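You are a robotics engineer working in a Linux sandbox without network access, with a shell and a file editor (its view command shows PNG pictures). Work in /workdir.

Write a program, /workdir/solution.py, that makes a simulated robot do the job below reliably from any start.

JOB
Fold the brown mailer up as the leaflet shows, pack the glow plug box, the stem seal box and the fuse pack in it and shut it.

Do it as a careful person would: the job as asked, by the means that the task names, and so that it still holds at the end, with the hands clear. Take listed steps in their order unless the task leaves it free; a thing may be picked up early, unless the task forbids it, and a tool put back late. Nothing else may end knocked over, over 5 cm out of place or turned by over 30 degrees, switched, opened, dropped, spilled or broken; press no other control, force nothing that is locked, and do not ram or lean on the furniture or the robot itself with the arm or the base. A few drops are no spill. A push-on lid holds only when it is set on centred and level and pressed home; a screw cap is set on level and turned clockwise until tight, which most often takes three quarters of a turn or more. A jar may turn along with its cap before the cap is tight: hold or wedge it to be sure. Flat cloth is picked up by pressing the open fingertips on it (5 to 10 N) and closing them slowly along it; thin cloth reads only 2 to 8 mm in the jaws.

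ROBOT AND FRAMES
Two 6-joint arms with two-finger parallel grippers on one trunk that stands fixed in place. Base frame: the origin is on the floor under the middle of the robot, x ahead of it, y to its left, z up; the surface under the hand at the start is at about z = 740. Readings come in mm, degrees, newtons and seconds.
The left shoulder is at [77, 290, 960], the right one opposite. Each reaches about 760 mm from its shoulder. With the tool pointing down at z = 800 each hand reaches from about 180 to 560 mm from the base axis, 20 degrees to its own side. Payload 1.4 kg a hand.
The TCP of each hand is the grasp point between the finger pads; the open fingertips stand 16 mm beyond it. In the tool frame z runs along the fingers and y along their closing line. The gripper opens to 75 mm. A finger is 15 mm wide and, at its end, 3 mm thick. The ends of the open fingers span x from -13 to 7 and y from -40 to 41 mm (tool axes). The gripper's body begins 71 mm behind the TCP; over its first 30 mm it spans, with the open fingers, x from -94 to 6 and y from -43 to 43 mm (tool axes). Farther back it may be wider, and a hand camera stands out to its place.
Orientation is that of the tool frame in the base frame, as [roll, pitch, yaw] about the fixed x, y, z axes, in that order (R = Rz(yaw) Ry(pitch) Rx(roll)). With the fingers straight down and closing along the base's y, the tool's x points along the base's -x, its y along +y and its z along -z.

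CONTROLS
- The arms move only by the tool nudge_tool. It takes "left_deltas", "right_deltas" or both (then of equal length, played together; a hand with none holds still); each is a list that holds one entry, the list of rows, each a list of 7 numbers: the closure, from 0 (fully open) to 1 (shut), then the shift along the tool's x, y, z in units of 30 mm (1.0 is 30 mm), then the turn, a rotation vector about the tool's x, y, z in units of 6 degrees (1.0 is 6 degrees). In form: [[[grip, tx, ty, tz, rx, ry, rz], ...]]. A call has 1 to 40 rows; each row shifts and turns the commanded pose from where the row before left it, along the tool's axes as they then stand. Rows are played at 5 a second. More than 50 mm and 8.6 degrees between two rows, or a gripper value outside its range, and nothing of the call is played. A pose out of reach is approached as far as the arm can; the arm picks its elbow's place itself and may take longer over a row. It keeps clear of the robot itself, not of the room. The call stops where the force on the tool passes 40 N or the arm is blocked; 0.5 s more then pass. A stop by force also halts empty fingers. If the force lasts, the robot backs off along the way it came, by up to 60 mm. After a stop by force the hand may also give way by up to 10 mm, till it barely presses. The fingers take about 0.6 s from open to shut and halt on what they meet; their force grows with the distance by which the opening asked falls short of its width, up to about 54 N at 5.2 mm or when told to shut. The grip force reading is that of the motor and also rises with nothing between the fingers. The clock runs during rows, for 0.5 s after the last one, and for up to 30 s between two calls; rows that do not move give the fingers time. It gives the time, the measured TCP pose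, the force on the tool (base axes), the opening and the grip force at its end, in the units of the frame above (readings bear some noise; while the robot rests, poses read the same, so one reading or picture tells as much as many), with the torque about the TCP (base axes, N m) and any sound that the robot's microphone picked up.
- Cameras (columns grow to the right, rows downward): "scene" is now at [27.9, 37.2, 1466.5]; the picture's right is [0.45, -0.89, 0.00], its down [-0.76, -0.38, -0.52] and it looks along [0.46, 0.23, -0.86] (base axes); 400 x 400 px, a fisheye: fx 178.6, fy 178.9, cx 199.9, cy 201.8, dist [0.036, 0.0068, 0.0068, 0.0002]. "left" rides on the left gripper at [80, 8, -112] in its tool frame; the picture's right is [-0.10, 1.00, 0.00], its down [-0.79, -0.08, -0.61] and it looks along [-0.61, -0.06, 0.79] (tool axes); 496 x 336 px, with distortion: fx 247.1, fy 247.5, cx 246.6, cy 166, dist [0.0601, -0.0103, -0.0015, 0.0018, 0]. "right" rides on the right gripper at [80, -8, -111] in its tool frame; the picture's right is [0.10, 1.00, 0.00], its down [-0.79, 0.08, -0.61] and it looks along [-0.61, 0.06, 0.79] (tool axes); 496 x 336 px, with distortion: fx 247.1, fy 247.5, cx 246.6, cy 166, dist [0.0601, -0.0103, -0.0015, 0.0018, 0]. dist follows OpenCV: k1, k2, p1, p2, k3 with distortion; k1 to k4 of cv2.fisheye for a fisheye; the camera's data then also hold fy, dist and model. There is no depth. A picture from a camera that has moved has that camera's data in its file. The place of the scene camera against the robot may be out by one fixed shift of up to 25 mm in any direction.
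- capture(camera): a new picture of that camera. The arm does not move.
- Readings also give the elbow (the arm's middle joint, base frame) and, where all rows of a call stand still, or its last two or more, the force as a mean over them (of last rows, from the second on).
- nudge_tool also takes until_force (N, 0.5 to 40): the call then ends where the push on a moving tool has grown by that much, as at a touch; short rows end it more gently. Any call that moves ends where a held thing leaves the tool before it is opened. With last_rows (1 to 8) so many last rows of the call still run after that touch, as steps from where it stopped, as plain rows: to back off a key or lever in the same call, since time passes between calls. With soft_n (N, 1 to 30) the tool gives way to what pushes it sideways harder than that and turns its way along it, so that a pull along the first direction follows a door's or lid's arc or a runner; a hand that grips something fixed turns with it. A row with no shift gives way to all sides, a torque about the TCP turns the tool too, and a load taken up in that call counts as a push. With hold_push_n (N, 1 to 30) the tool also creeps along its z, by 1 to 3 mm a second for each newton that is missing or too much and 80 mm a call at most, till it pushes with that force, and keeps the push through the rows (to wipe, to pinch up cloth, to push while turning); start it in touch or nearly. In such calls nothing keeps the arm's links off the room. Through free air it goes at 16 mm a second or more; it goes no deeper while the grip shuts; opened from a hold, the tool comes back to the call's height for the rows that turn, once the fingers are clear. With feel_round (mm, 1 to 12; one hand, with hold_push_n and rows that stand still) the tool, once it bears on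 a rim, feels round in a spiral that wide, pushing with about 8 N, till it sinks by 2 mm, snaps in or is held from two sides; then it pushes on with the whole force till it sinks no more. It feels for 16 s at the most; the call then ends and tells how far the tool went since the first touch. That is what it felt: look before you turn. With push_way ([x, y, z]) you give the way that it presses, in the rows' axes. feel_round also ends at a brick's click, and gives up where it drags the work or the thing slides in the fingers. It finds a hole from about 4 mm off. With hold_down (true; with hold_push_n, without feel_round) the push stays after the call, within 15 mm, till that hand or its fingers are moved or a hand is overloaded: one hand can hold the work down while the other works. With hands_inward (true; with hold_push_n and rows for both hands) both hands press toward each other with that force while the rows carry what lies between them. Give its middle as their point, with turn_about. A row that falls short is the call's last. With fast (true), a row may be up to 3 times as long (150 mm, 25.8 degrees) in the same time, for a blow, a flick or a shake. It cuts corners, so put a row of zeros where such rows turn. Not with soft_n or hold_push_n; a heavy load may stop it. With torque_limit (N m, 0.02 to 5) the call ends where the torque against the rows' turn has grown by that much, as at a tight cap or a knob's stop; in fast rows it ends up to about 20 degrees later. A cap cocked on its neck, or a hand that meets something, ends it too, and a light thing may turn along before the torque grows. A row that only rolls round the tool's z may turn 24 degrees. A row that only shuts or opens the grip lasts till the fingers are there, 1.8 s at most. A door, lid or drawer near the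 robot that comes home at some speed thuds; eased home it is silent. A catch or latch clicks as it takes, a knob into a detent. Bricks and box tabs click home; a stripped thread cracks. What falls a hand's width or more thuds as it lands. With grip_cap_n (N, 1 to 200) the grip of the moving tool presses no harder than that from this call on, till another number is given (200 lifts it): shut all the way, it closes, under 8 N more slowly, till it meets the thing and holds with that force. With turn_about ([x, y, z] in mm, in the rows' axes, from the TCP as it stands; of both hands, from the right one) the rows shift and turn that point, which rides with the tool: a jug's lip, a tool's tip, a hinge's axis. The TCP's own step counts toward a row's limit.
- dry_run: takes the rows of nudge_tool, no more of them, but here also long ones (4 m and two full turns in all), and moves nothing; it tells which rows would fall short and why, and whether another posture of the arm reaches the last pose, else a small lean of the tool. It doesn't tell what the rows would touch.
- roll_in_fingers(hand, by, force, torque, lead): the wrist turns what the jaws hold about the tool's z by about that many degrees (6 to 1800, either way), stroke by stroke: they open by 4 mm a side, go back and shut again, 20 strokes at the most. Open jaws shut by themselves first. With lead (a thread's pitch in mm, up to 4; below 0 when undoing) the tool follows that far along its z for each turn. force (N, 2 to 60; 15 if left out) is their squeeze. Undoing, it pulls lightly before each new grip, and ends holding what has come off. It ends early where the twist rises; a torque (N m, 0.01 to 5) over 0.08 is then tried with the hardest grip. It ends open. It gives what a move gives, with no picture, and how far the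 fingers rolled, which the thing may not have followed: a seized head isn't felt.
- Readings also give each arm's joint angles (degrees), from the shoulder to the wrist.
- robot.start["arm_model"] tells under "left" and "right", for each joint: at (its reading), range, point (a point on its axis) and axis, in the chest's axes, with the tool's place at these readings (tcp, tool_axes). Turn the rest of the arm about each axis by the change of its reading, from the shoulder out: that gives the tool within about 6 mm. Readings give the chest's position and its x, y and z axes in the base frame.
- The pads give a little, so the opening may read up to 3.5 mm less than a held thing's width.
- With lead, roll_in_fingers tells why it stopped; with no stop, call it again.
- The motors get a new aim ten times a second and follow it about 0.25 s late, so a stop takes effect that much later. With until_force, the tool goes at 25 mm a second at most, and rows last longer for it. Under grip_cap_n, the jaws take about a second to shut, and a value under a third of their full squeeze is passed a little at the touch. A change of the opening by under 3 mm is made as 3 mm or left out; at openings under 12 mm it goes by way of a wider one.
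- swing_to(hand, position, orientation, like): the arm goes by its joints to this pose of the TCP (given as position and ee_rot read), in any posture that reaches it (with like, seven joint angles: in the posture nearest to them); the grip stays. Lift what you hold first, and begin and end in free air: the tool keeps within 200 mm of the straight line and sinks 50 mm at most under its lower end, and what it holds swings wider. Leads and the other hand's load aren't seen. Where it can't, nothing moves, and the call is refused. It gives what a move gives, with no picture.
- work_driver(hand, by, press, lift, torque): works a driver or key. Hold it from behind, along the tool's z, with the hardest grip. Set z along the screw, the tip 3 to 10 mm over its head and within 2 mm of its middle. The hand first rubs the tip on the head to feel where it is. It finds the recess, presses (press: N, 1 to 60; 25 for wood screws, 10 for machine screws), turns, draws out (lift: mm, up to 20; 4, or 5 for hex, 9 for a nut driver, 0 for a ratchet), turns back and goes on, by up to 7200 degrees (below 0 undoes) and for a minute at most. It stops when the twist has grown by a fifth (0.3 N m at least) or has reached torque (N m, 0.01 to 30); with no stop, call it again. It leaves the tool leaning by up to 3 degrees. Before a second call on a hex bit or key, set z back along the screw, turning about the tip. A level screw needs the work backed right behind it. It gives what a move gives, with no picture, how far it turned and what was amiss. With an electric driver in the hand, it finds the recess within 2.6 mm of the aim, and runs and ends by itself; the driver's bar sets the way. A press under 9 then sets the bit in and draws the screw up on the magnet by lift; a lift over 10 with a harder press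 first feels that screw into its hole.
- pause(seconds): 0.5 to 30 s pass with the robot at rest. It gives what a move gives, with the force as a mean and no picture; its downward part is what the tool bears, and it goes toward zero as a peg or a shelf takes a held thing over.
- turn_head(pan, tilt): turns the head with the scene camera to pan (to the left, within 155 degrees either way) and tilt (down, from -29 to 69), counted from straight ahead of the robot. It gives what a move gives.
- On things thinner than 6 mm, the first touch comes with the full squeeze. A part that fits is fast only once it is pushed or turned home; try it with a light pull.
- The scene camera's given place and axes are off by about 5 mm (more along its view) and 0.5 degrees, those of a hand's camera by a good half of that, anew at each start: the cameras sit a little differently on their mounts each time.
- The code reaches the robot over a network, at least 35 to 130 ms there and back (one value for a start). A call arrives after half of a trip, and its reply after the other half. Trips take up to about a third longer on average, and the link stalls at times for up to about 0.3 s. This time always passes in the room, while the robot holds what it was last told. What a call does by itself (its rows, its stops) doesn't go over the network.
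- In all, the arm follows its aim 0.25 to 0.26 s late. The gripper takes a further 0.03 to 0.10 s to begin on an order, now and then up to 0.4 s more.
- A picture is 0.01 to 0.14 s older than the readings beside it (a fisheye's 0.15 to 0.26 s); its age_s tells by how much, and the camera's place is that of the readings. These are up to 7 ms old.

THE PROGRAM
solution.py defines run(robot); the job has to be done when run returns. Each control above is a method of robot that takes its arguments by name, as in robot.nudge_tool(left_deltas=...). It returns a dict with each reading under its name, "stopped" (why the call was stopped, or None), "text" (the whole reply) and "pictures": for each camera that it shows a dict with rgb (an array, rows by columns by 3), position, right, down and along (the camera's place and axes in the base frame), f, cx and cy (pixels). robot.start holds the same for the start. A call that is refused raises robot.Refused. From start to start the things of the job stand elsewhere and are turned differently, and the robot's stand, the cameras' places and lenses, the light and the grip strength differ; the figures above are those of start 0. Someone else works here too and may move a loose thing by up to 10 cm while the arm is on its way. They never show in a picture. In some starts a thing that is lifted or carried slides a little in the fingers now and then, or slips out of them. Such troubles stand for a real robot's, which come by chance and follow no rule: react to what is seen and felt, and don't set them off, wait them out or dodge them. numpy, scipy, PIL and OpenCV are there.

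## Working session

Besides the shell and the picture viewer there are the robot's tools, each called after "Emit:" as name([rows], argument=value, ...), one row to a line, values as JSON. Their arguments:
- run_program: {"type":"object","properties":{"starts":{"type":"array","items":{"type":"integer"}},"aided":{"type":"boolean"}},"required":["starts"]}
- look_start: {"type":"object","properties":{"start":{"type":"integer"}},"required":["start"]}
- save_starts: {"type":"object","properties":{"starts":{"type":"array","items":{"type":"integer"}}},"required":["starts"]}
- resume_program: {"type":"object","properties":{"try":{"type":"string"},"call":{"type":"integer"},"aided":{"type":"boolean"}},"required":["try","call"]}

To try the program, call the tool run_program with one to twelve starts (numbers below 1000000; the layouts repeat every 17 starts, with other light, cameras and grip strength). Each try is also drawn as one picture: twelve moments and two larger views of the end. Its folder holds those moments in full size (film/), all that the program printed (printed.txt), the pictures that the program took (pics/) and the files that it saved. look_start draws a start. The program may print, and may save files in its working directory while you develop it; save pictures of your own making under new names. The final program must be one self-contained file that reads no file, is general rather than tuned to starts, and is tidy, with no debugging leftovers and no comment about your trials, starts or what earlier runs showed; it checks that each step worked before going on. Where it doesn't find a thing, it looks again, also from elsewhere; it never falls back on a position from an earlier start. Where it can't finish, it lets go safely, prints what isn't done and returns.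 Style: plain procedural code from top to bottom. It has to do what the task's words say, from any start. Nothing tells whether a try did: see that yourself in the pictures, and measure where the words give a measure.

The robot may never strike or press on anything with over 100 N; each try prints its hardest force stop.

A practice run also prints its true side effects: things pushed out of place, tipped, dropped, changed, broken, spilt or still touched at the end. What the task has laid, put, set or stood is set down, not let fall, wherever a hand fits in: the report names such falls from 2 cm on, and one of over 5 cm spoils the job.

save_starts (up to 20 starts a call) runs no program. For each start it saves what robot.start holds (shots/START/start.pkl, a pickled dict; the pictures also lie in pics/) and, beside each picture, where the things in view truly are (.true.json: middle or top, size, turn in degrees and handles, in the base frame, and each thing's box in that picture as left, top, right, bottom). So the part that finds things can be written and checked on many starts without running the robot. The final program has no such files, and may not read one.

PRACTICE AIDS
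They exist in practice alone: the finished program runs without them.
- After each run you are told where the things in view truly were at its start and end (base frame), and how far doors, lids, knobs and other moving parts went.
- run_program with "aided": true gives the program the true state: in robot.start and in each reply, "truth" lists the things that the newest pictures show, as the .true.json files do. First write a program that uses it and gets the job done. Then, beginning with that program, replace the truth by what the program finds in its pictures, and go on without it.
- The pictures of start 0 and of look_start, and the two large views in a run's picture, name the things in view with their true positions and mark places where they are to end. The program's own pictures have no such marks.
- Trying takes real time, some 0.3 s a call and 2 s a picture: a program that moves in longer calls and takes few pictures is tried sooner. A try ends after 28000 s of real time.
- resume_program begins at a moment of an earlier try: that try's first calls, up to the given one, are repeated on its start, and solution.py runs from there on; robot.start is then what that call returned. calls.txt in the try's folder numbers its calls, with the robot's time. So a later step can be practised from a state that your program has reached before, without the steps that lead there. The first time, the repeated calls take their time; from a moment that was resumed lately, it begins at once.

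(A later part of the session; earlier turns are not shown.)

```bash
cd /workdir && cat src/20_vision.py src/25_cartons.py
```

```text
# ---------------------------------------------------------------- the mailer's shape

def mirrored(half):
    return half + [(-x, y) for x, y in half[::-1]]


def arc(x, y, radius, first, last):
    return [(x + radius * cos(a), y + radius * sin(a)) for a in np.linspace(first, last, 5)]


def blank_panels():
    """For each panel: its parent, its direction from the crease, the crease's place, its outline."""
    ear = [(99.8, 64), (152, 64), (157, 68), (157, 116), (133, 130), (99.8, 132)]
    wing = [(92, 137), (100, 138), (110, 141.5), (120, 147.5), (130, 155.5), (140, 166), (150, 179),
            (155.5, 188), (155.5, 225), (92, 248)]
    inner = [(183, 58.6), (253, 56), (253, 44), (256, 42), (256, 22), (253, 20)]
    panels = {
        "bottom": (None, Y, 0, mirrored([(103, -61.5), (103, 61.5)])),
        "front": ("bottom", -Y, 61.5, mirrored(arc(0, -134.5, 11, 80, 0) + [(100, -134.5), (100, -61.5)])),
        "back": ("bottom", Y, 61.5, mirrored([(100, 61.5), (100, 134.5)])),
        "lid": ("back", Y, 134.5, mirrored([(92, 134.5), (92, 254)])),
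        "tuck": ("lid", Y, 254, mirrored([(88, 254)] + arc(76, 308, 12, 0, 90))),
    }
    for side in HANDS:
        for name, parent, crease, outline in [
            ("front ear", "front", 99.8, [(x, -y) for x, y in ear]),
            ("back ear", "back", 99.8, ear),
            ("wing", "lid", 92, wing),
            ("outer", "bottom", 103, [(103, -63), (176.3, -63), (176.3, 63), (103, 63)]),
            ("top", ("outer", side), 176.3, [(176.3, -58.8), (183, -58.8), (183, 58.8), (176.3, 58.8)]),
            ("inner", ("top", side), 183, inner + [(x, -y) for x, y in inner[::-1]]),
        ]:
            panels[name, side] = parent, side * X, crease, [(side * x, y) for x, y in outline]
    return panels


def rim_points():
    """Points all round every panel: the panel's number, the point, and the direction along the rim."""
    found = []
    for number, (_, _, _, outline) in enumerate(PANELS.values()):
        corners = np.array(outline, float)
        following = np.roll(corners, -1, 0)
        sense = np.sign(np.sum(corners[:, 0] * following[:, 1] - corners[:, 1] * following[:, 0]))
        for a, b in zip(corners, following):
            count = max(1, round(np.linalg.norm(b - a) / 3))
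            found += [[number, *(a + (b - a) * (i + 0.5) / count), 0, *(sense * unit(b - a)), 0] for i in range(count)]
    found = np.array(found)
    return found[:, 0].astype(int), found[:, 1:4], found[:, 4:]


PANELS = blank_panels()
BLANK = [outline for _, _, _, outline in PANELS.values()]
RIM_PANEL, RIM_POINT, RIM_ALONG = rim_points()


def panel_frames(folds, box=(0, 0, 0), height=0.0):
    """Turn and shift that take each panel from the flat blank to its folded place."""
    frames = {"bottom": (rot(box[2] * Z), vec(box[0], box[1], height))}
    for name, (parent, outward, crease, _) in PANELS.items():
        if parent:
            hinge = outward * crease + 1.5 * Z
            fold = rot(np.cross(outward, Z) * folds.get(name, 0))
            turned, shift = frames[parent]
            frames[name] = turned @ fold, shift + turned @ (hinge - fold @ hinge)
    return frames


def on_panel(name, point, folds):
    """Where a point of the flat blank lies in the box frame when the mailer is folded so."""
    turned, shift = panel_frames(folds)[name]
    return turned @ vec(*point) + shift


def on_panels(frames, numbers, points):
    turns, shifts = (np.array([frames[name][i] for name in PANELS]) for i in (0, 1))
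    return np.einsum("nij,nj->ni", turns[numbers], points) + shifts[numbers]


# ---------------------------------------------------------------- cameras

def project(picture, camera, points):
    seen = (points - camera[0]) @ camera[1]
    k = picture["dist"]
    if picture["model"] == "fisheye":
        radius = np.hypot(seen[..., 0], seen[..., 1]) + 1e-9
        angle = np.arctan2(radius, seen[..., 2])
        scale = angle * np.polyval([k[3], k[2], k[1], k[0], 1], angle ** 2) / radius
        x, y = seen[..., 0] * scale, seen[..., 1] * scale
    else:
        a, b = (np.clip(seen[..., i] / np.maximum(seen[..., 2], 1e-3), -1.6, 1.6) for i in (0, 1))
        square = a * a + b * b
        scale = np.polyval([k[4], k[1], k[0], 1], square)
        x = a * scale + 2 * k[2] * a * b + k[3] * (square + 2 * a * a)
        y = b * scale + k[2] * (square + 2 * b * b) + 2 * k[3] * a * b
    return np.stack([picture["f"] * x + picture["cx"], picture["fy"] * y + picture["cy"]], -1)


def given_camera(picture):
    u, _, v = np.linalg.svd(np.column_stack([picture["right"], picture["down"], picture["along"]]))
    return vec(*picture["position"]), u @ v


def mounted_camera(view, calibration):
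    """A hand camera's pose relative to the hand as it is read, with its mount corrected."""
    place, axes = view["camera"]
    mount = arm_errors(view["side"], calibration)[1]
    return place + view["tool"] @ mount[:3], rot(view["tool"] @ mount[3:]) @ axes


def true_camera(view, calibration):
    if not view["side"]:
        place, axes = view["camera"]
        return place + calibration[30:33], rot(calibration[33:36]) @ axes
    place, axes = mounted_camera(view, calibration)
    turned, shift = arm_shift(view["side"], view["angles"], calibration)
    return turned @ place + shift, turned @ axes


def take_view(side):
    """A picture from a hand's camera or, with side 0, from the head's."""
    name = HANDS.get(side, "scene")
    reply = now["robot"].capture(camera=name)
    picture = reply["pictures"][name]
    view = {"side": side, "picture": picture, "camera": given_camera(picture), "edges": card_edges(picture)}
    if side:
        view["tcp"], view["tool"], view["angles"] = read_pose(side, now["reading"])
    keep_view(view, reply)  #dev
    return view


def colours(picture):
    """Warmth (red over blue), purpleness (red and blue over green) and brightness of each pixel."""
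    red, green, blue = cv2.split(cv2.GaussianBlur(picture["rgb"].astype(np.float32), (0, 0), 0.6) + 2)
    light = red + green + blue
    return (red - blue) / light, (red + blue - 2 * green) / light, light


def sample(image, pixels):
    height, width = image.shape[:2]
    columns, rows = np.clip(np.round(pixels).astype(int), 0, [width - 1, height - 1]).T
    return image[rows, columns]


def card_edges(picture):
    """Pixels and outward normals along the border between brown card and the bare table."""
    nothing = np.zeros((0, 2)), np.zeros((0, 2))
    warm, purple, light = colours(picture)
    brown = (warm > 0.09) & (warm < 0.26) & (np.abs(purple + 0.02) < 0.06) & (light > 200)
    solid = cv2.erode(brown.astype(np.uint8), np.ones((5, 5)))
    if solid.sum() < 50:
        return nothing
    card = [np.median(channel[solid > 0]) for channel in (warm, purple, light)]
    grey = (cv2.dilate(solid, np.ones((25, 25))) > 0) & (warm < card[0] - 0.09) & (light > 0.5 * card[2])
    if grey.sum() < 50:
        return nothing
    table = [np.median(channel[grey]) for channel in (warm, purple)]
    share = (warm - table[0]) / (card[0] - table[0])
    is_card = (np.abs(share - 1) < 0.4) & (np.abs(purple - card[1]) < 0.05) & (light > 0.3 * card[2])
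    is_table = (np.abs(share) < 0.35) & (np.abs(purple - table[1]) < 0.04) & (np.abs(light / card[2] - 0.95) < 0.5)
    fine = cv2.resize(np.clip(share, 0, 1), None, fx=4, fy=4, interpolation=cv2.INTER_LINEAR) > 0.5
    lines = [(line[:, 0] + 0.5) / 4 - 0.5
             for line in cv2.findContours(fine.astype(np.uint8), cv2.RETR_LIST, cv2.CHAIN_APPROX_NONE)[0]
             if len(line) > 60]
    pixels = np.vstack([line[::6] for line in lines])
    along = np.vstack([(np.roll(line, -8, 0) - np.roll(line, 8, 0))[::6] for line in lines])
    normals = np.c_[-along[:, 1], along[:, 0]] / (np.linalg.norm(along, axis=1)[:, None] + 1e-9)
    good = (pixels > 3).all(1) & (pixels < vec(*light.shape[::-1]) - 4).all(1)
    good &= sample(is_card, pixels - 4 * normals)
    good &= sample(is_table, pixels + 2.5 * normals) & sample(is_table, pixels + 4 * normals)
    return pixels[good] + normals[good] / 8, normals[good]


def silhouette(picture, camera, frames):
    """The rim points that stand out against the background: panel, flat point, pixel, normal."""
    height, width = picture["rgb"].shape[:2]
    under, over = (on_panels(frames, RIM_PANEL, RIM_POINT + level * Z) for level in (0, 3))
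    low, high = project(picture, camera, under), project(picture, camera, over)
    covered = np.zeros((2 * height, 2 * width), np.uint8)
    for number in range(len(PANELS)):
        for face in (low, high):
            cv2.fillPoly(covered, [np.int32((face[RIM_PANEL == number] * 2 + 0.5) * 16)], 1, shift=4)
    along = project(picture, camera, on_panels(frames, RIM_PANEL, RIM_POINT + RIM_ALONG)) - low
    along *= (np.sign(np.sum((over - under) * (camera[0] - under), 1)) / (np.linalg.norm(along, axis=1) + 1e-9))[:, None]
    normals = np.c_[-along[:, 1], along[:, 0]]
    upper = np.sum((high - low) * normals, 1)[:, None] > 0
    points, pixels = RIM_POINT + 3 * Z * upper, np.where(upper, high, low)
    seen = (under - camera[0]) @ camera[1]
    good = (seen[:, 2] > 0.55 * np.linalg.norm(seen, axis=1)) & (pixels > -30).all(1)
    good &= (pixels < [width + 30, height + 30]).all(1)
    for gap in (1.5, 3):
        good &= sample(covered, (pixels + gap * normals) * 2 + 0.5) == 0
    return RIM_PANEL[good], points[good], pixels[good], normals[good]


def fit_outline(views, state, guess, spread, reaches, also=None):
    """Fit unknowns so that the mailer's outline lies on the edges in the views.

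    state(unknowns) gives the panels' frames and a camera pose for each view. Returns the unknowns,
    their covariance and the number of edge points that agree in the end.
    """
    values, prior, scale = guess, np.linalg.inv(spread), np.sqrt(np.diag(spread)) / 100
    for reach in reaches:
        frames, cameras = state(values)
        nudged = [state(values + step) for step in np.diag(scale)]
        weight, pull, agreeing = prior.copy(), prior @ (guess - values), 0
        for number, view in enumerate(views):
            picture, (edges, edge_normals) = view["picture"], view["edges"]
            panels, points, pixels, normals = silhouette(picture, cameras[number], frames)
            if len(pixels) < 5 or len(edges) < 5:
                continue
            far, nearest = cKDTree(np.c_[pixels, reach * normals]).query(np.c_[edges, reach * edge_normals])
            misses = np.sum((edges - pixels[nearest]) * normals[nearest], 1)
            trust = (far < 1.5 * reach + 3) * np.clip(1 - (misses / reach) ** 2, 0, 1) ** 2 / (4 + reach ** 2)
            slopes = np.array([np.sum((project(picture, c[number], on_panels(f, panels, points)) - pixels) * normals, 1)
                               for f, c in nudged])[:, nearest] / scale[:, None]
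            weight += (slopes * trust) @ slopes.T
            pull += slopes @ (trust * misses)
            agreeing += np.sum((trust > 0) & (np.abs(misses) < 1.5))
        if also:
            misses = also(values)
            slopes = np.array([misses - also(values + step) for step in np.diag(scale)]) / scale[:, None]
            weight += slopes @ slopes.T
            pull += slopes @ misses
        values = values + np.linalg.solve(weight, pull)
    return values, np.linalg.inv(weight), agreeing


def fingertip_pixels(views):
    """Where the two open fingertips end in a hand's pictures; None if they don't stand out."""
    light = np.median([view["picture"]["rgb"].sum(-1) for view in views], 0).astype(np.float32)
    found = []
    for column, row in np.int32(project(views[0]["picture"], views[0]["camera"], fingertip_points(views[0]))):
        patch = cv2.resize(light[row - 20:row + 25, column - 22:column + 22], None, fx=4, fy=4)
        dark, bright = np.percentile(patch[-40:], 10), np.median(patch[:20])
        _, labels, stats, _ = cv2.connectedComponentsWithStats(np.uint8(patch < (dark + bright) / 2))
        if bright < 1.3 * dark or len(stats) < 2:
            return None
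        rows, columns = np.nonzero(labels == 1 + np.argmax(stats[1:, cv2.CC_STAT_AREA]))
        found.append(vec(columns[rows < rows.min() + 6].mean() + 0.5, rows.min()) / 4 + [column - 22.5, row - 20.5])
    return np.array(found)


def fingertip_points(view):
    return view["tcp"] + np.array([[6.8, -39, 13], [6.8, 39, 13]]) @ view["tool"].T


def calibrate(views):
    """Refine the arms' and cameras' errors, and the blank's place, from views of the flat blank."""
    tips = []
    for side in HANDS:
        own = [view for view in views if view["side"] == side]
        pixels = fingertip_pixels(own)
        if pixels is not None:
            tips.append((own[0], pixels))

    def fingertip_misses(values):
        return np.ravel([pixels - project(view["picture"], mounted_camera(view, values), fingertip_points(view))
                         for view, pixels in tips]) / 0.4

    def state(values):
        return panel_frames({}, values[36:], TABLE), [true_camera(view, values) for view in views]

    spread = np.diag(vec(*np.zeros(36), 15, 15, 3) ** 2)
    spread[:36, :36] = now["doubt"]
    values, spread, agreeing = fit_outline(views, state, np.r_[now["calibration"], now["box"]], spread,
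                                           (45, 35, 25, 18, 12, 8, 5, 4, 3), fingertip_misses)
    now["calibration"], now["box"], now["doubt"] = values[:36], values[36:], spread[:36, :36]
    note("calibrated", agreeing, sum(len(v["edges"][0]) for v in views), len(tips), fingertip_misses(values), values[36:])  #dev
    return agreeing / max(1, sum(len(view["edges"][0]) for view in views))


ARM_GUESS = [0, -0.4, 1.25, -0.3, 0, 0] + [0] * 6 + [1, 0, -3.8]
ARM_DOUBT = [0.4, 0.1, 0.15, 2.5, 2, 2.5] + [3] * 3 + [0.4] * 3 + [1.2, 1.2, 0.8]
FIRST_GUESS = vec(*ARM_GUESS, *ARM_GUESS, 0, 0, 0, 0, 0, 0)
FIRST_DOUBT = np.diag(vec(*ARM_DOUBT, *ARM_DOUBT, 15, 15, 15, 0.7, 0.7, 0.7) ** 2)


CELL = 4.0
GROUND = np.stack(np.meshgrid(np.arange(0, 950, CELL), np.arange(-700, 700, CELL), [TABLE], indexing="ij"), -1)[:, :, 0]


def on_table(view, image, height=0.0):
    """An image from the head camera, laid out on the cells of the table."""
    pixels = np.float32(project(view["picture"], true_camera(view, now["calibration"]), GROUND + height * Z))
    return cv2.remap(np.float32(image), pixels[..., 0], pixels[..., 1], cv2.INTER_LINEAR)


def grown(cells, by):
    """A map of the table's cells, grown by so many mm; below zero it shrinks."""
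    if by < 0:
        return ~grown(~cells, -by)
    return cv2.distanceTransform(np.uint8(~cells), cv2.DIST_L2, 5) * CELL <= by


def footprint(outlines, place):
    """The table's cells under outlines that lie at x, y and a turn."""
    cells = np.zeros(GROUND.shape[:2], np.uint8)
    for outline in outlines:
        corners = np.array(outline) @ rot(place[2] * Z)[:2, :2].T + place[:2] - GROUND[0, 0, :2]
        cv2.fillPoly(cells, [np.int32(np.round(corners / CELL))[:, ::-1]], 1)
    return cells > 0


def share_under(cells, outlines, turn, margin=0.0):
    """For outlines laid on each cell of the table at a turn: the share of them that lies on marked cells."""
    shape = np.float32(grown(footprint(outlines, vec(*GROUND[100, 100, :2], turn)), margin)[:201, :201])
    return cv2.filter2D(np.float32(cells), -1, shape / shape.sum(), borderType=cv2.BORDER_REPLICATE)


def card_pixels(picture):
    warm, purple, light = colours(picture)
    return (warm > 0.085) & (warm < 0.32) & (np.abs(purple + 0.02) < 0.06) & (light > 60)


def find_blank(view):
    """The flat blank's place and turn, from the brown cells of the table; None if it isn't seen."""
    brown = grown(grown(on_table(view, card_pixels(view["picture"]), 3) > 0.5, -12), 12)
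    best = (0.75, None)
    for yaw in range(-180, 180, 3):
        shares = share_under(brown, BLANK, yaw)
        if shares.max() > best[0]:
            best = shares.max(), vec(*GROUND.reshape(-1, 3)[shares.argmax(), :2], yaw)
    return best[1]


def mailer_pixels(view, folds, box):
    """The pixels that the mailer covers in a view if it lies and is folded so."""
    camera, covered = true_camera(view, now["calibration"]), np.zeros(view["picture"]["rgb"].shape[:2], np.uint8)
    pixels = project(view["picture"], camera, on_panels(panel_frames(folds, box, TABLE), RIM_PANEL, RIM_POINT))
    for number in range(len(PANELS)):
        cv2.fillPoly(covered, [np.int32(pixels[RIM_PANEL == number] * 16)], 1, shift=4)
    return covered > 0


def climb(gain, place, steps):
    """The best place and turn that is found by trying ever shorter steps in all directions."""
    for step in steps:
        place = max((place + step * (vec(*way) - 1) * (1, 1, 0.5) for way in np.ndindex(3, 3, 3)), key=gain)
    return place


def measure(views, doubts, slack=(15, 15, 5), reaches=(25, 18, 12, 8, 5, 4, 3)):
    """Update the mailer's place, and the folds named in doubts, from views. Tells how well they fit."""
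    names = list(doubts)
    cameras = [true_camera(view, now["calibration"]) for view in views]

    def state(values):
        return panel_frames({**now["folds"], **dict(zip(names, values[3:]))}, values[:3], TABLE), cameras

    guess = np.r_[now["box"], [now["folds"].get(name, 0) for name in names]]
    values, spread, agreeing = fit_outline(views, state, guess, np.diag(vec(*slack, *doubts.values()) ** 2), reaches)
    now["box"] = values[:3]
    now["folds"].update(zip(names, values[3:]))
    note("measured", now["box"], {(k if isinstance(k, str) else k[0] + "-+"[k[1] > 0]): round(v) for k, v in zip(names, values[3:])}, agreeing, "of", sum(len(view["edges"][0]) for view in views))  #dev
    return agreeing / max(1, sum(len(view["edges"][0]) for view in views))


def locate(doubts):
    """Find the mailer anew with the head camera, even if it was moved far, and measure the folds in doubts."""
    view = take_view(0)
    card = card_pixels(view["picture"])

    def gain(box):
        return np.sum(2 * card[mailer_pixels(view, now["folds"], box)] - 1)

    found = climb(gain, now["box"], (32, 32, 16, 16, 16, 8, 8, 4))
    if gain(found) > 1.15 * gain(now["box"]):
        note("moved", now["box"], found)  #dev
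        now["box"] = found
    measure([view], doubts)
    return view


# ---------------------------------------------------------------- finding the cartons

THICK = 17.0
# Length, width, and the colour's direction and least full strength in the plane of warmth and purpleness.
CARTONS = {"stem seal box": (85, 54, -104, 0.12), "fuse pack": (76, 46, -35, 0.15), "glow plug box": (115, 42, 45, 0.19)}


def oblong(length, width):
    return mirrored([(length / 2, -width / 2), (length / 2, width / 2)])


def carton_cells(name, place):
    return footprint([oblong(*CARTONS[name][:2])], place)


def carton_corners(name, place, level=0.0):
    """The eight corners of a carton that lies flat at x, y and a turn, so high over the table."""
    corners = np.array([(x, y, z) for z in (0, THICK) for x, y in oblong(*CARTONS[name][:2])])
    return corners @ rot(place[2] * Z).T + (place[0], place[1], TABLE + level)


def carton_colour(picture, name):
    """How much each pixel has a carton's colour, from 0 to 1; which pixels are grey; their brightness."""
    warm, purple, light = colours(picture)
    grey = (np.hypot(warm, purple) < 0.12) & (light > 120)
    warm, purple = warm - np.median(warm[grey]), purple - np.median(purple[grey])
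    direction, strength = CARTONS[name][2:]
    along = warm * cos(direction) + purple * sin(direction)
    return np.clip(1.8 * along / strength - 0.8, 0, 1) * (along > 0.9 * np.hypot(warm, purple)) * (light > 40), grey, light


def fit_carton(view, name, guess, turns, level=0.0):
    """The place near a guess where a carton's outline covers most of its colour and least of the table.

    Returns the place, the share of the outline that this explains, and the share of the colour that it covers.
    """
    picture, camera = view["picture"], true_camera(view, now["calibration"])
    own, grey, light = carton_colour(picture, name)
    corners = project(picture, camera, carton_corners(name, guess, level))
    size = np.ptp(corners, axis=0).max()
    left, top = np.int32(np.maximum(corners.mean(0) - size, 0))
    right, bottom = np.int32(np.maximum(corners.mean(0) + size, 0))
    window = np.s_[top:bottom + 1, left:right + 1]
    if own[window].sum() < 10 or not grey[window].any():
        return guess, 0.0, 0.0
    shade = light[window] / np.median(light[window][grey[window]])
    evidence = own[window] - (1 - own[window]) * np.interp(shade, (0.3, 0.5, 1.15, 1.4), (0, 1, 1, 0))
    zoom = 160 / size
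    evidence, own = (cv2.resize(np.float32(image), None, fx=zoom, fy=zoom) for image in (evidence, own[window]))

    def covered(place):
        pixels = (project(picture, camera, carton_corners(name, place, level)) - (left, top) + 0.5) * zoom - 0.5
        outline = cv2.convexHull(np.int32(np.clip(pixels, -999, 999) * 16))
        return cv2.fillConvexPoly(np.zeros(own.shape, np.uint8), outline, 1, shift=4)

    def gain(place):
        return cv2.sumElems(evidence * covered(place))[0]

    best = max((guess + vec(0, 0, turn) for turn in turns), key=gain)
    best = climb(gain, best, (12, 8, 8, 4, 4, 2, 2, 1, 1, 0.5))
    inside = covered(best)
    return best, gain(best) / max(1, inside.sum()), np.sum(own * inside) / own.sum()


def find_carton(view, name, level=0.0):
    """A carton's place from the patches of its colour within reach on the table; None if none fits."""
    own = on_table(view, carton_colour(view["picture"], name)[0], level + 12)
    patches = cv2.morphologyEx(np.uint8(own > 0.5), cv2.MORPH_CLOSE, np.ones((5, 5)))
    count, labels = cv2.connectedComponents(patches)
    best = (0.3, None)
    for label in range(1, count):
        spots = GROUND[labels == label]
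        x, y, _ = spots.mean(0)
        if 0.35 < len(spots) * CELL ** 2 / np.prod(CARTONS[name][:2]) < 2.5 and 160 < x < 800 and abs(y) < 640:
            place, explained, covered = fit_carton(view, name, vec(x, y, 0), range(0, 180, 12), level)
            note("  cand", name, place, round(explained, 2), round(covered, 2)) if DEV.get("cand") else 0  #dev
            if explained * covered > best[0]:
                best = explained * covered, place
    return best[1]
```

```bash
cd /workdir && cat src/30_steps.py src/35_carry.py src/37_room.py
```

```text
# ---------------------------------------------------------------- getting ready

WORKPLACE = vec(356, 0, -103)


def in_room(tip, tool, opening):
    """A waypoint given in the robot's base frame."""
    return vec(*tip), tool, opening, np.zeros(3)


def parked(side):
    return in_room((230, 480 * side * -1, 960), aim(-Z, (1, -0.6 * side, 0)), 75)


def turn_head(pan=0, tilt=60):
    now["reading"] = now["robot"].turn_head(pan=pan, tilt=tilt)


def look_around():
    """Views of the table, one after the other: from the head, from the head turned aside, from the hands."""
    yield take_view(0)
    for pan, tilt in [(0, 66), (30, 56), (-30, 56)]:
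        turn_head(pan, tilt)
        view = take_view(0)
        turn_head()
        yield view
    for side in HANDS:
        for tip, lean in [((350, -side * 380, 930), -0.12), ((480, -side * 340, 940), 0.15)]:
            travel({side: in_room(tip, aim((lean, 0, -1), X), 75)})
            view = take_view(side)
            travel({side: parked(side)})
            yield view


def search(find, what):
    for view in look_around():
        found = find(view)
        if found is not None:
            return found
    raise GiveUp(f"the {what} is not to be seen")


def begin(robot):
    now.update(robot=robot, reading=robot.start, arm_model=robot.start["arm_model"],
               chest=vec(*robot.start["chest position"]), calibration=FIRST_GUESS, doubt=FIRST_DOUBT,
               box=WORKPLACE.copy(), folds={}, goal={}, command={}, clicks=0)
    for side in HANDS:
        take_stock(side)
    turn_head()
    move({side: parked(side) for side in HANDS}, step=45, rest=2)
    now["box"] = search(find_blank, "flat mailer")


def survey_views(side):
    """Pictures of the blank from one hand in many postures."""
    views, flip = [], vec(1, -side, 1)
    for tip, pointing, slant in [
        ((330, 220, 120), (0, 0, -1), (1, -0.8, 0)),
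        ((480, 190, 80), (0, 0, -1), (0, -1, 0)),
        ((540, 150, 130), (0.4, -0.6, -0.6), (-0.3, -1, 0)),
        ((430, 170, 100), (0, -0.7, -0.7), (1, 0, 0)),
        ((330, 130, 100), (0.3, -0.7, -0.6), (1, 0.3, 0)),
        ((300, 100, 70), (0, 0, -1), (1, 0, 0)),
        ((350, 20, 90), (0, -0.2, -1), (0.3, -1, 0)),
        ((430, 20, 70), (0.4, -0.1, -1), (1, 0, 0)),
    ]:
        move({side: in_room(flip * tip + TABLE * Z, aim(flip * pointing, flip * slant), 75)}, step=40, rest=2)
        views.append(take_view(side))
    move({side: parked(side)}, step=45)
    return views


def survey():
    """Calibrate arms and cameras on the flat blank, which has to lie still meanwhile."""
    for _ in range(3):
        views = [locate({})]
        first = now["box"].copy()
        for side in HANDS:
            views += survey_views(side)
        locate({})
        if np.abs(now["box"] - first).max() < 3:
            return calibrate(views)
    raise GiveUp("the flat mailer does not lie still")


# ---------------------------------------------------------------- carrying cartons

GENTLE = 11.0
# Each carton's place in the box frame (X, Y, turn), the level that it rests on, and the hand's tilt and lean there.
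BERTHS = {"stem seal box": ((-26, 0, 90), 3, 30, 0), "fuse pack": ((37, 0, 90), 3, 30, 0),
          "glow plug box": ((6, 7, 0), 20, 15, 14)}


def where_is(name):
    return search(lambda view: find_carton(view, name), name)


def hand_for(place):
    return -1 if place[1] > 0 else 1


def at_carton(place, grip, height, opening, back=0.0):
    """A waypoint with the fingers astride a carton. A grip is a tilt and a lean of the hand."""
    tilt, lean = grip
    heading = rot(place[2] * Z)
    tool = heading @ rot(lean * X) @ rot(-tilt * Y) @ aim(-Z, X)
    return in_room(vec(place[0], place[1], TABLE + height) + heading @ (4 * X) - back * tool[:, 2], tool, opening)


def grip_room(side, place, grip):
    return min(joint_room(side, at_carton(place, grip, height, 0, back)) for height, back in [(5, 0), (15, 70), (110, 40)])


def handier_way(side, place, grip):
    """A carton's place, counted half a turn round if the hand reaches it more easily so."""
    return max((place, place + 180 * Z), key=lambda way: grip_room(side, way, grip))


def holds(side, name):
    return abs(opening_of(side) - CARTONS[name][1]) < 5


def pick_up(side, name, place, grip):
    """Look at a carton from close by, take it by its long sides and lift it. Tells whether it is held."""
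    travel({side: at_carton(place, grip, 110, 75, 40)})
    move({side: at_carton(place, grip, 15, 75, 70)}, step=20, rest=2)
    place, explained, covered = fit_carton(take_view(side), name, place, (-10, 0, 10))
    note("carton", name, place, round(explained, 2), round(covered, 2), (truth(name) or {}).get("centre"), (truth(name) or {}).get("yaw"))  #dev
    if explained > 0.15 and covered > 0.8:
        width, slope = CARTONS[name][1], abs(sin(grip[1]))
        move({side: [at_carton(place, grip, 40, 75, 10), at_carton(place, grip, 15 + 38 * slope, 75)]}, step=12, rest=1)
        bear_down(side, 8, 24)
        level = tip_of(side)[2] - 38 * slope
        if level < 11:
            move({side: at_carton(place, grip, level + 2.5 + width / 2 * slope, width + 10)}, rest=2)
            set_jaws(side, 0, 6, grip_cap_n=GENTLE)
            move({side: shifted(side, 14 * Z)}, step=7, rest=1)
            note("held", opening_of(side), level)  #dev
            if holds(side, name):
                return True
            move({side: shifted(side, -14 * Z)}, step=7)
            set_jaws(side, 75, grip_cap_n=200)
    move({side: shifted(side, 70 * Z)}, step=20)
    return False


def set_down(side, name, place, grip, level, way):
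    """Carry the held carton along waypoints to a place and set it down. Tells whether it was held till then."""
    for waypoint in way:
        if holds(side, name):
            move({side: waypoint}, step=20, turn=6, rest=1)
    held = holds(side, name)
    if held:
        move({side: at_carton(place, grip, level + 18 + 20 * abs(sin(grip[1])), 0)}, step=12, rest=1)
        bear_down(side, 8, 26)
        note("set", tip_of(side), opening_of(side), truth(name))  #dev
    set_jaws(side, CARTONS[name][1] + 10, 4, grip_cap_n=200)
    move({side: at_carton(place, grip, 115, CARTONS[name][1] + 10)}, step=20)
    take_view(side)  #dev
    return held


def turning_way(side, place, grip, height):
    """Waypoints that take the held carton level to a place, turning it the way that the wrist allows."""
    tip, tool, _, _ = now["goal"][side]
    last_tip, last_tool, _, _ = at_carton(place, grip, height, 0)
    turn = turn_of(last_tool @ tool.T)[2]
    ways = [[in_room((*(tip + share * (last_tip - tip))[:2], last_tip[2]), rot(share * whole * Z) @ tool, 0)
             for share in (0, 0.25, 0.5, 0.75, 1)] for whole in (turn, turn - np.copysign(360, turn))]
    return max(ways, key=lambda way: min(joint_room(side, waypoint) for waypoint in way))


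# ---------------------------------------------------------------- making room and placing the blank

# The strips of the table over which the mailer and the hands pass low: least x, greatest x, half width.
BUSY = [(230, 560, 280), (340, 430, 375), (230, 700, 185)]


def bare_table(view, cartons):
    """The cells of the table on which nothing stands but the blank and the cartons."""
    warm, purple, light = (on_table(view, channel) for channel in colours(view["picture"]))
    blank = footprint(BLANK, now["box"])
    known = grown(blank, 20) | grown(np.any([carton_cells(*carton) for carton in cartons.items()], 0), 32)
    ring = grown(known, 30) & ~known & (GROUND[..., 0] > 300)
    tint = np.hypot(warm - np.median(warm[ring]), purple - np.median(purple[ring]))
    slope = np.hypot(*np.gradient(cv2.GaussianBlur(np.log(light + 1), (0, 0), 1)))
    smooth = grown(grown(known | (slope < 0.035) & (tint < 0.06), -40), 40)
    patches = cv2.connectedComponents(np.uint8(smooth))[1]
    return patches == np.median(patches[blank])


def plan_route(bare):
    """Places and turns that lead the blank to the workplace, clear of what stands on the table."""
    x, y = GROUND[..., 0], GROUND[..., 1]
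    blocked = ~bare & ((x > 330) | (np.abs(y) > 400)) | (x < 150)
    coarse, turns = np.s_[84:140:5, 100:251:5], WORKPLACE[2] + np.arange(0, 360, 10)
    places = GROUND[coarse][..., :2]
    aside = np.linalg.norm(places - WORKPLACE[:2], axis=-1)
    tolls = np.dstack([1 + aside / 300 + 3000 * share_under(blocked, BLANK, turn, 20)[coarse] for turn in turns])
    costs = np.full(tolls.shape, np.inf)
    costs[(*np.unravel_index(aside.argmin(), aside.shape), 0)] = 0
    for _ in range(80):
        costs = np.minimum(costs, minimum_filter(costs, 3, mode=["nearest", "nearest", "wrap"]) + tolls)

    def cost(cell):
        inside = 0 <= cell[0] < costs.shape[0] and 0 <= cell[1] < costs.shape[1]
        return costs[cell[0], cell[1], cell[2] % len(turns)] if inside else np.inf

    cell = np.int32(np.round(np.r_[np.clip((now["box"][:2] - places[0, 0]) / 20, 0, vec(*aside.shape) - 1),
                                   (now["box"][2] - turns[0]) / 10]))
    cells = [cell]
    while cost(cells[-1]) > 0:
        cells.append(min((cells[-1] + way - 1 for way in np.ndindex(3, 3, 3)), key=cost))
    route = np.array(cells) * (20, 20, 10) + (*places[0, 0], turns[0])
    whole_turns = route[-1, 2] - WORKPLACE[2]
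    now["box"][2] -= whole_turns
    return route - whole_turns * Z


def free_spots(name, side, cartons, forbidden):
    """Places on a hand's side where a carton has room round it for the fingers, the handiest first."""
    length, width = CARTONS[name][:2]
    others = np.any([carton_cells(*carton) for carton in cartons.items() if carton[0] != name], 0)
    spots = []
    for turn in (0, -30, 30, -60, 60, 90):
        free = share_under(forbidden, [oblong(length, width)], turn, 12) < 0.002
        free &= share_under(others, [oblong(length + 50, 150)], turn) < 0.002
        free &= (-side * GROUND[..., 1] > 0) & (np.abs(GROUND[..., 1]) < 480) & (GROUND[..., 0] > 280)
        spots += [vec(x, y, turn) for x, y, _ in GROUND[::5, ::5][free[::5, ::5]]]
    return sorted(spots, key=lambda spot: np.hypot(spot[0] - 470, 1.5 * (abs(spot[1]) - 380)) + abs(spot[2]))


def park(name, cartons, forbidden):
    """Carry a carton to a free spot from which it can be packed. Tells whether there was such a spot."""
    place, side = cartons[name], hand_for(cartons[name])
    rooms = {(tilt, lean): grip_room(side, handier_way(side, place, (tilt, lean)), (tilt, lean))
             for tilt in (-12, 0, 15, 30, 45, 55) for lean in (0, -6, 6, -11, 11)}
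    grips = sorted((grip for grip in rooms if rooms[grip] > 3),
                   key=lambda grip: abs(grip[1]) / 2 + abs(grip[0] - 25) / 15 - min(rooms[grip], 16))
    spots = free_spots(name, side, cartons, forbidden)[:200]
    for grip in grips[:3]:
        for spot in spots:
            if grip_room(side, spot, grip) > 10 and all(
                    grip_room(side, spot + off, (BERTHS[name][2], 0)) > 10 for off in [(20, -side * 10, 8), (-15, 0, -8)]):
                note("park", name, place, spot, grip, round(rooms[grip]))  #dev
                if pick_up(side, name, handier_way(side, place, grip), grip):
                    set_down(side, name, spot, grip, 0, turning_way(side, spot, grip, 45))
                travel({side: parked(side)})
                return True
    return False


def make_room():
    """Move the cartons that lie in the way or awkward to reach. Returns the blank's route to the workplace."""
    for _ in range(9):
        cartons = {name: where_is(name) for name in CARTONS}
        bare = bare_table(locate({}), cartons)
        route = plan_route(bare)
        busy = grown(np.any([footprint(BLANK, place) for place in [now["box"], *route]], 0), 12)
        for nearest, farthest, half_width in BUSY:
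            busy |= (GROUND[..., 0] > nearest) & (GROUND[..., 0] < farthest) & (np.abs(GROUND[..., 1]) < half_width)
        DEV["plan"] = cartons, bare, route, busy  #dev
        for name, place in sorted(cartons.items(), key=lambda carton: -abs(carton[1][1])):
            side, grip = hand_for(place), (BERTHS[name][2], 0)
            awkward = grip_room(side, handier_way(side, place, grip), grip) < 7
            if (awkward or (busy & carton_cells(name, place)).sum() > 3) and park(name, cartons, busy | ~bare):
                break
        else:
            return route
    raise GiveUp("the cartons could not be moved out of the way")


def drag_spots(middle):
    """For each hand a point in the box frame at which to press on the mailer."""
    if now["folds"]:
        return {side: vec(side * 215, 0, 3) for side in HANDS}
    cells, spots = GROUND[grown(footprint(BLANK, middle), -24)], {}
    for side in HANDS:
        nearest = cells[np.linalg.norm((cells[:, :2] - (385, 0.7 * middle[1] - side * 125)) * (1, 2), axis=1).argmin()]
        spots[side] = vec(*(nearest - middle)[:2], 3) @ rot(middle[2] * Z)
    return spots


def drag_stroke(target):
    """Press a fingertip of each hand on the mailer and slide it to another place and turn."""
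    first = now["box"].copy()
    spots = drag_spots((first + target) / 2)

    def pressed(side, box, height, push):
        tip = vec(box[0], box[1], TABLE + height) + rot(box[2] * Z) @ spots[side]
        pointing = (np.interp(tip[0], (400, 520), (0.1, 0.45)), np.interp(side * tip[1], (-50, 100), (0.15, 0.4)) * side, -1)
        return tip, aim(pointing, X), 0, vec(*push)

    move({side: [pressed(side, first, 60, (0, 0, 0)), pressed(side, first, 10, (0, 0, 0))] for side in HANDS}, step=40)
    stations, heights = [first, first, *np.linspace(first, target, 6)], {side: 0.0 for side in HANDS}
    for a, b in zip(stations, stations[1:]):
        ways = {side: pressed(side, b, 0, Z)[0] - pressed(side, a, 0, Z)[0] for side in HANDS}
        move({side: pressed(side, b, heights[side], 5 * way / (np.linalg.norm(way) + 0.1) - 10 * Z)
              for side, way in ways.items()}, step=8, rest=1)
        for side in HANDS:
            heights[side] -= np.clip((12 + push_of(side)[2]) / 5, -3, 3)
    move({side: [pressed(side, target, 0, (0, 0, -3)), pressed(side, target, 60, (0, 0, 0)), parked(side)]
          for side in HANDS}, step=40, rest=2)
    now["box"] = target.copy()
    locate({})


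def slide_mailer(route):
    """Drag the mailer along places and turns, stroke by stroke, till it is at the last of them."""
    def strokes_to(place):
        miss = place - now["box"]
        return max(np.hypot(*miss[:2]) / 115, abs(miss[2]) / 33, 1e-6)

    for _ in range(16):
        miss = route[-1] - now["box"]
        if np.hypot(*miss[:2]) < 12 and abs(miss[2]) < 3:
            return
        while len(route) > 1 and strokes_to(route[1]) <= max(1, strokes_to(route[0])):
            route = route[1:]
        drag_stroke(now["box"] + (route[0] - now["box"]) / max(1, strokes_to(route[0])))
    raise GiveUp("the mailer could not be slid to where the hands can fold it")
```

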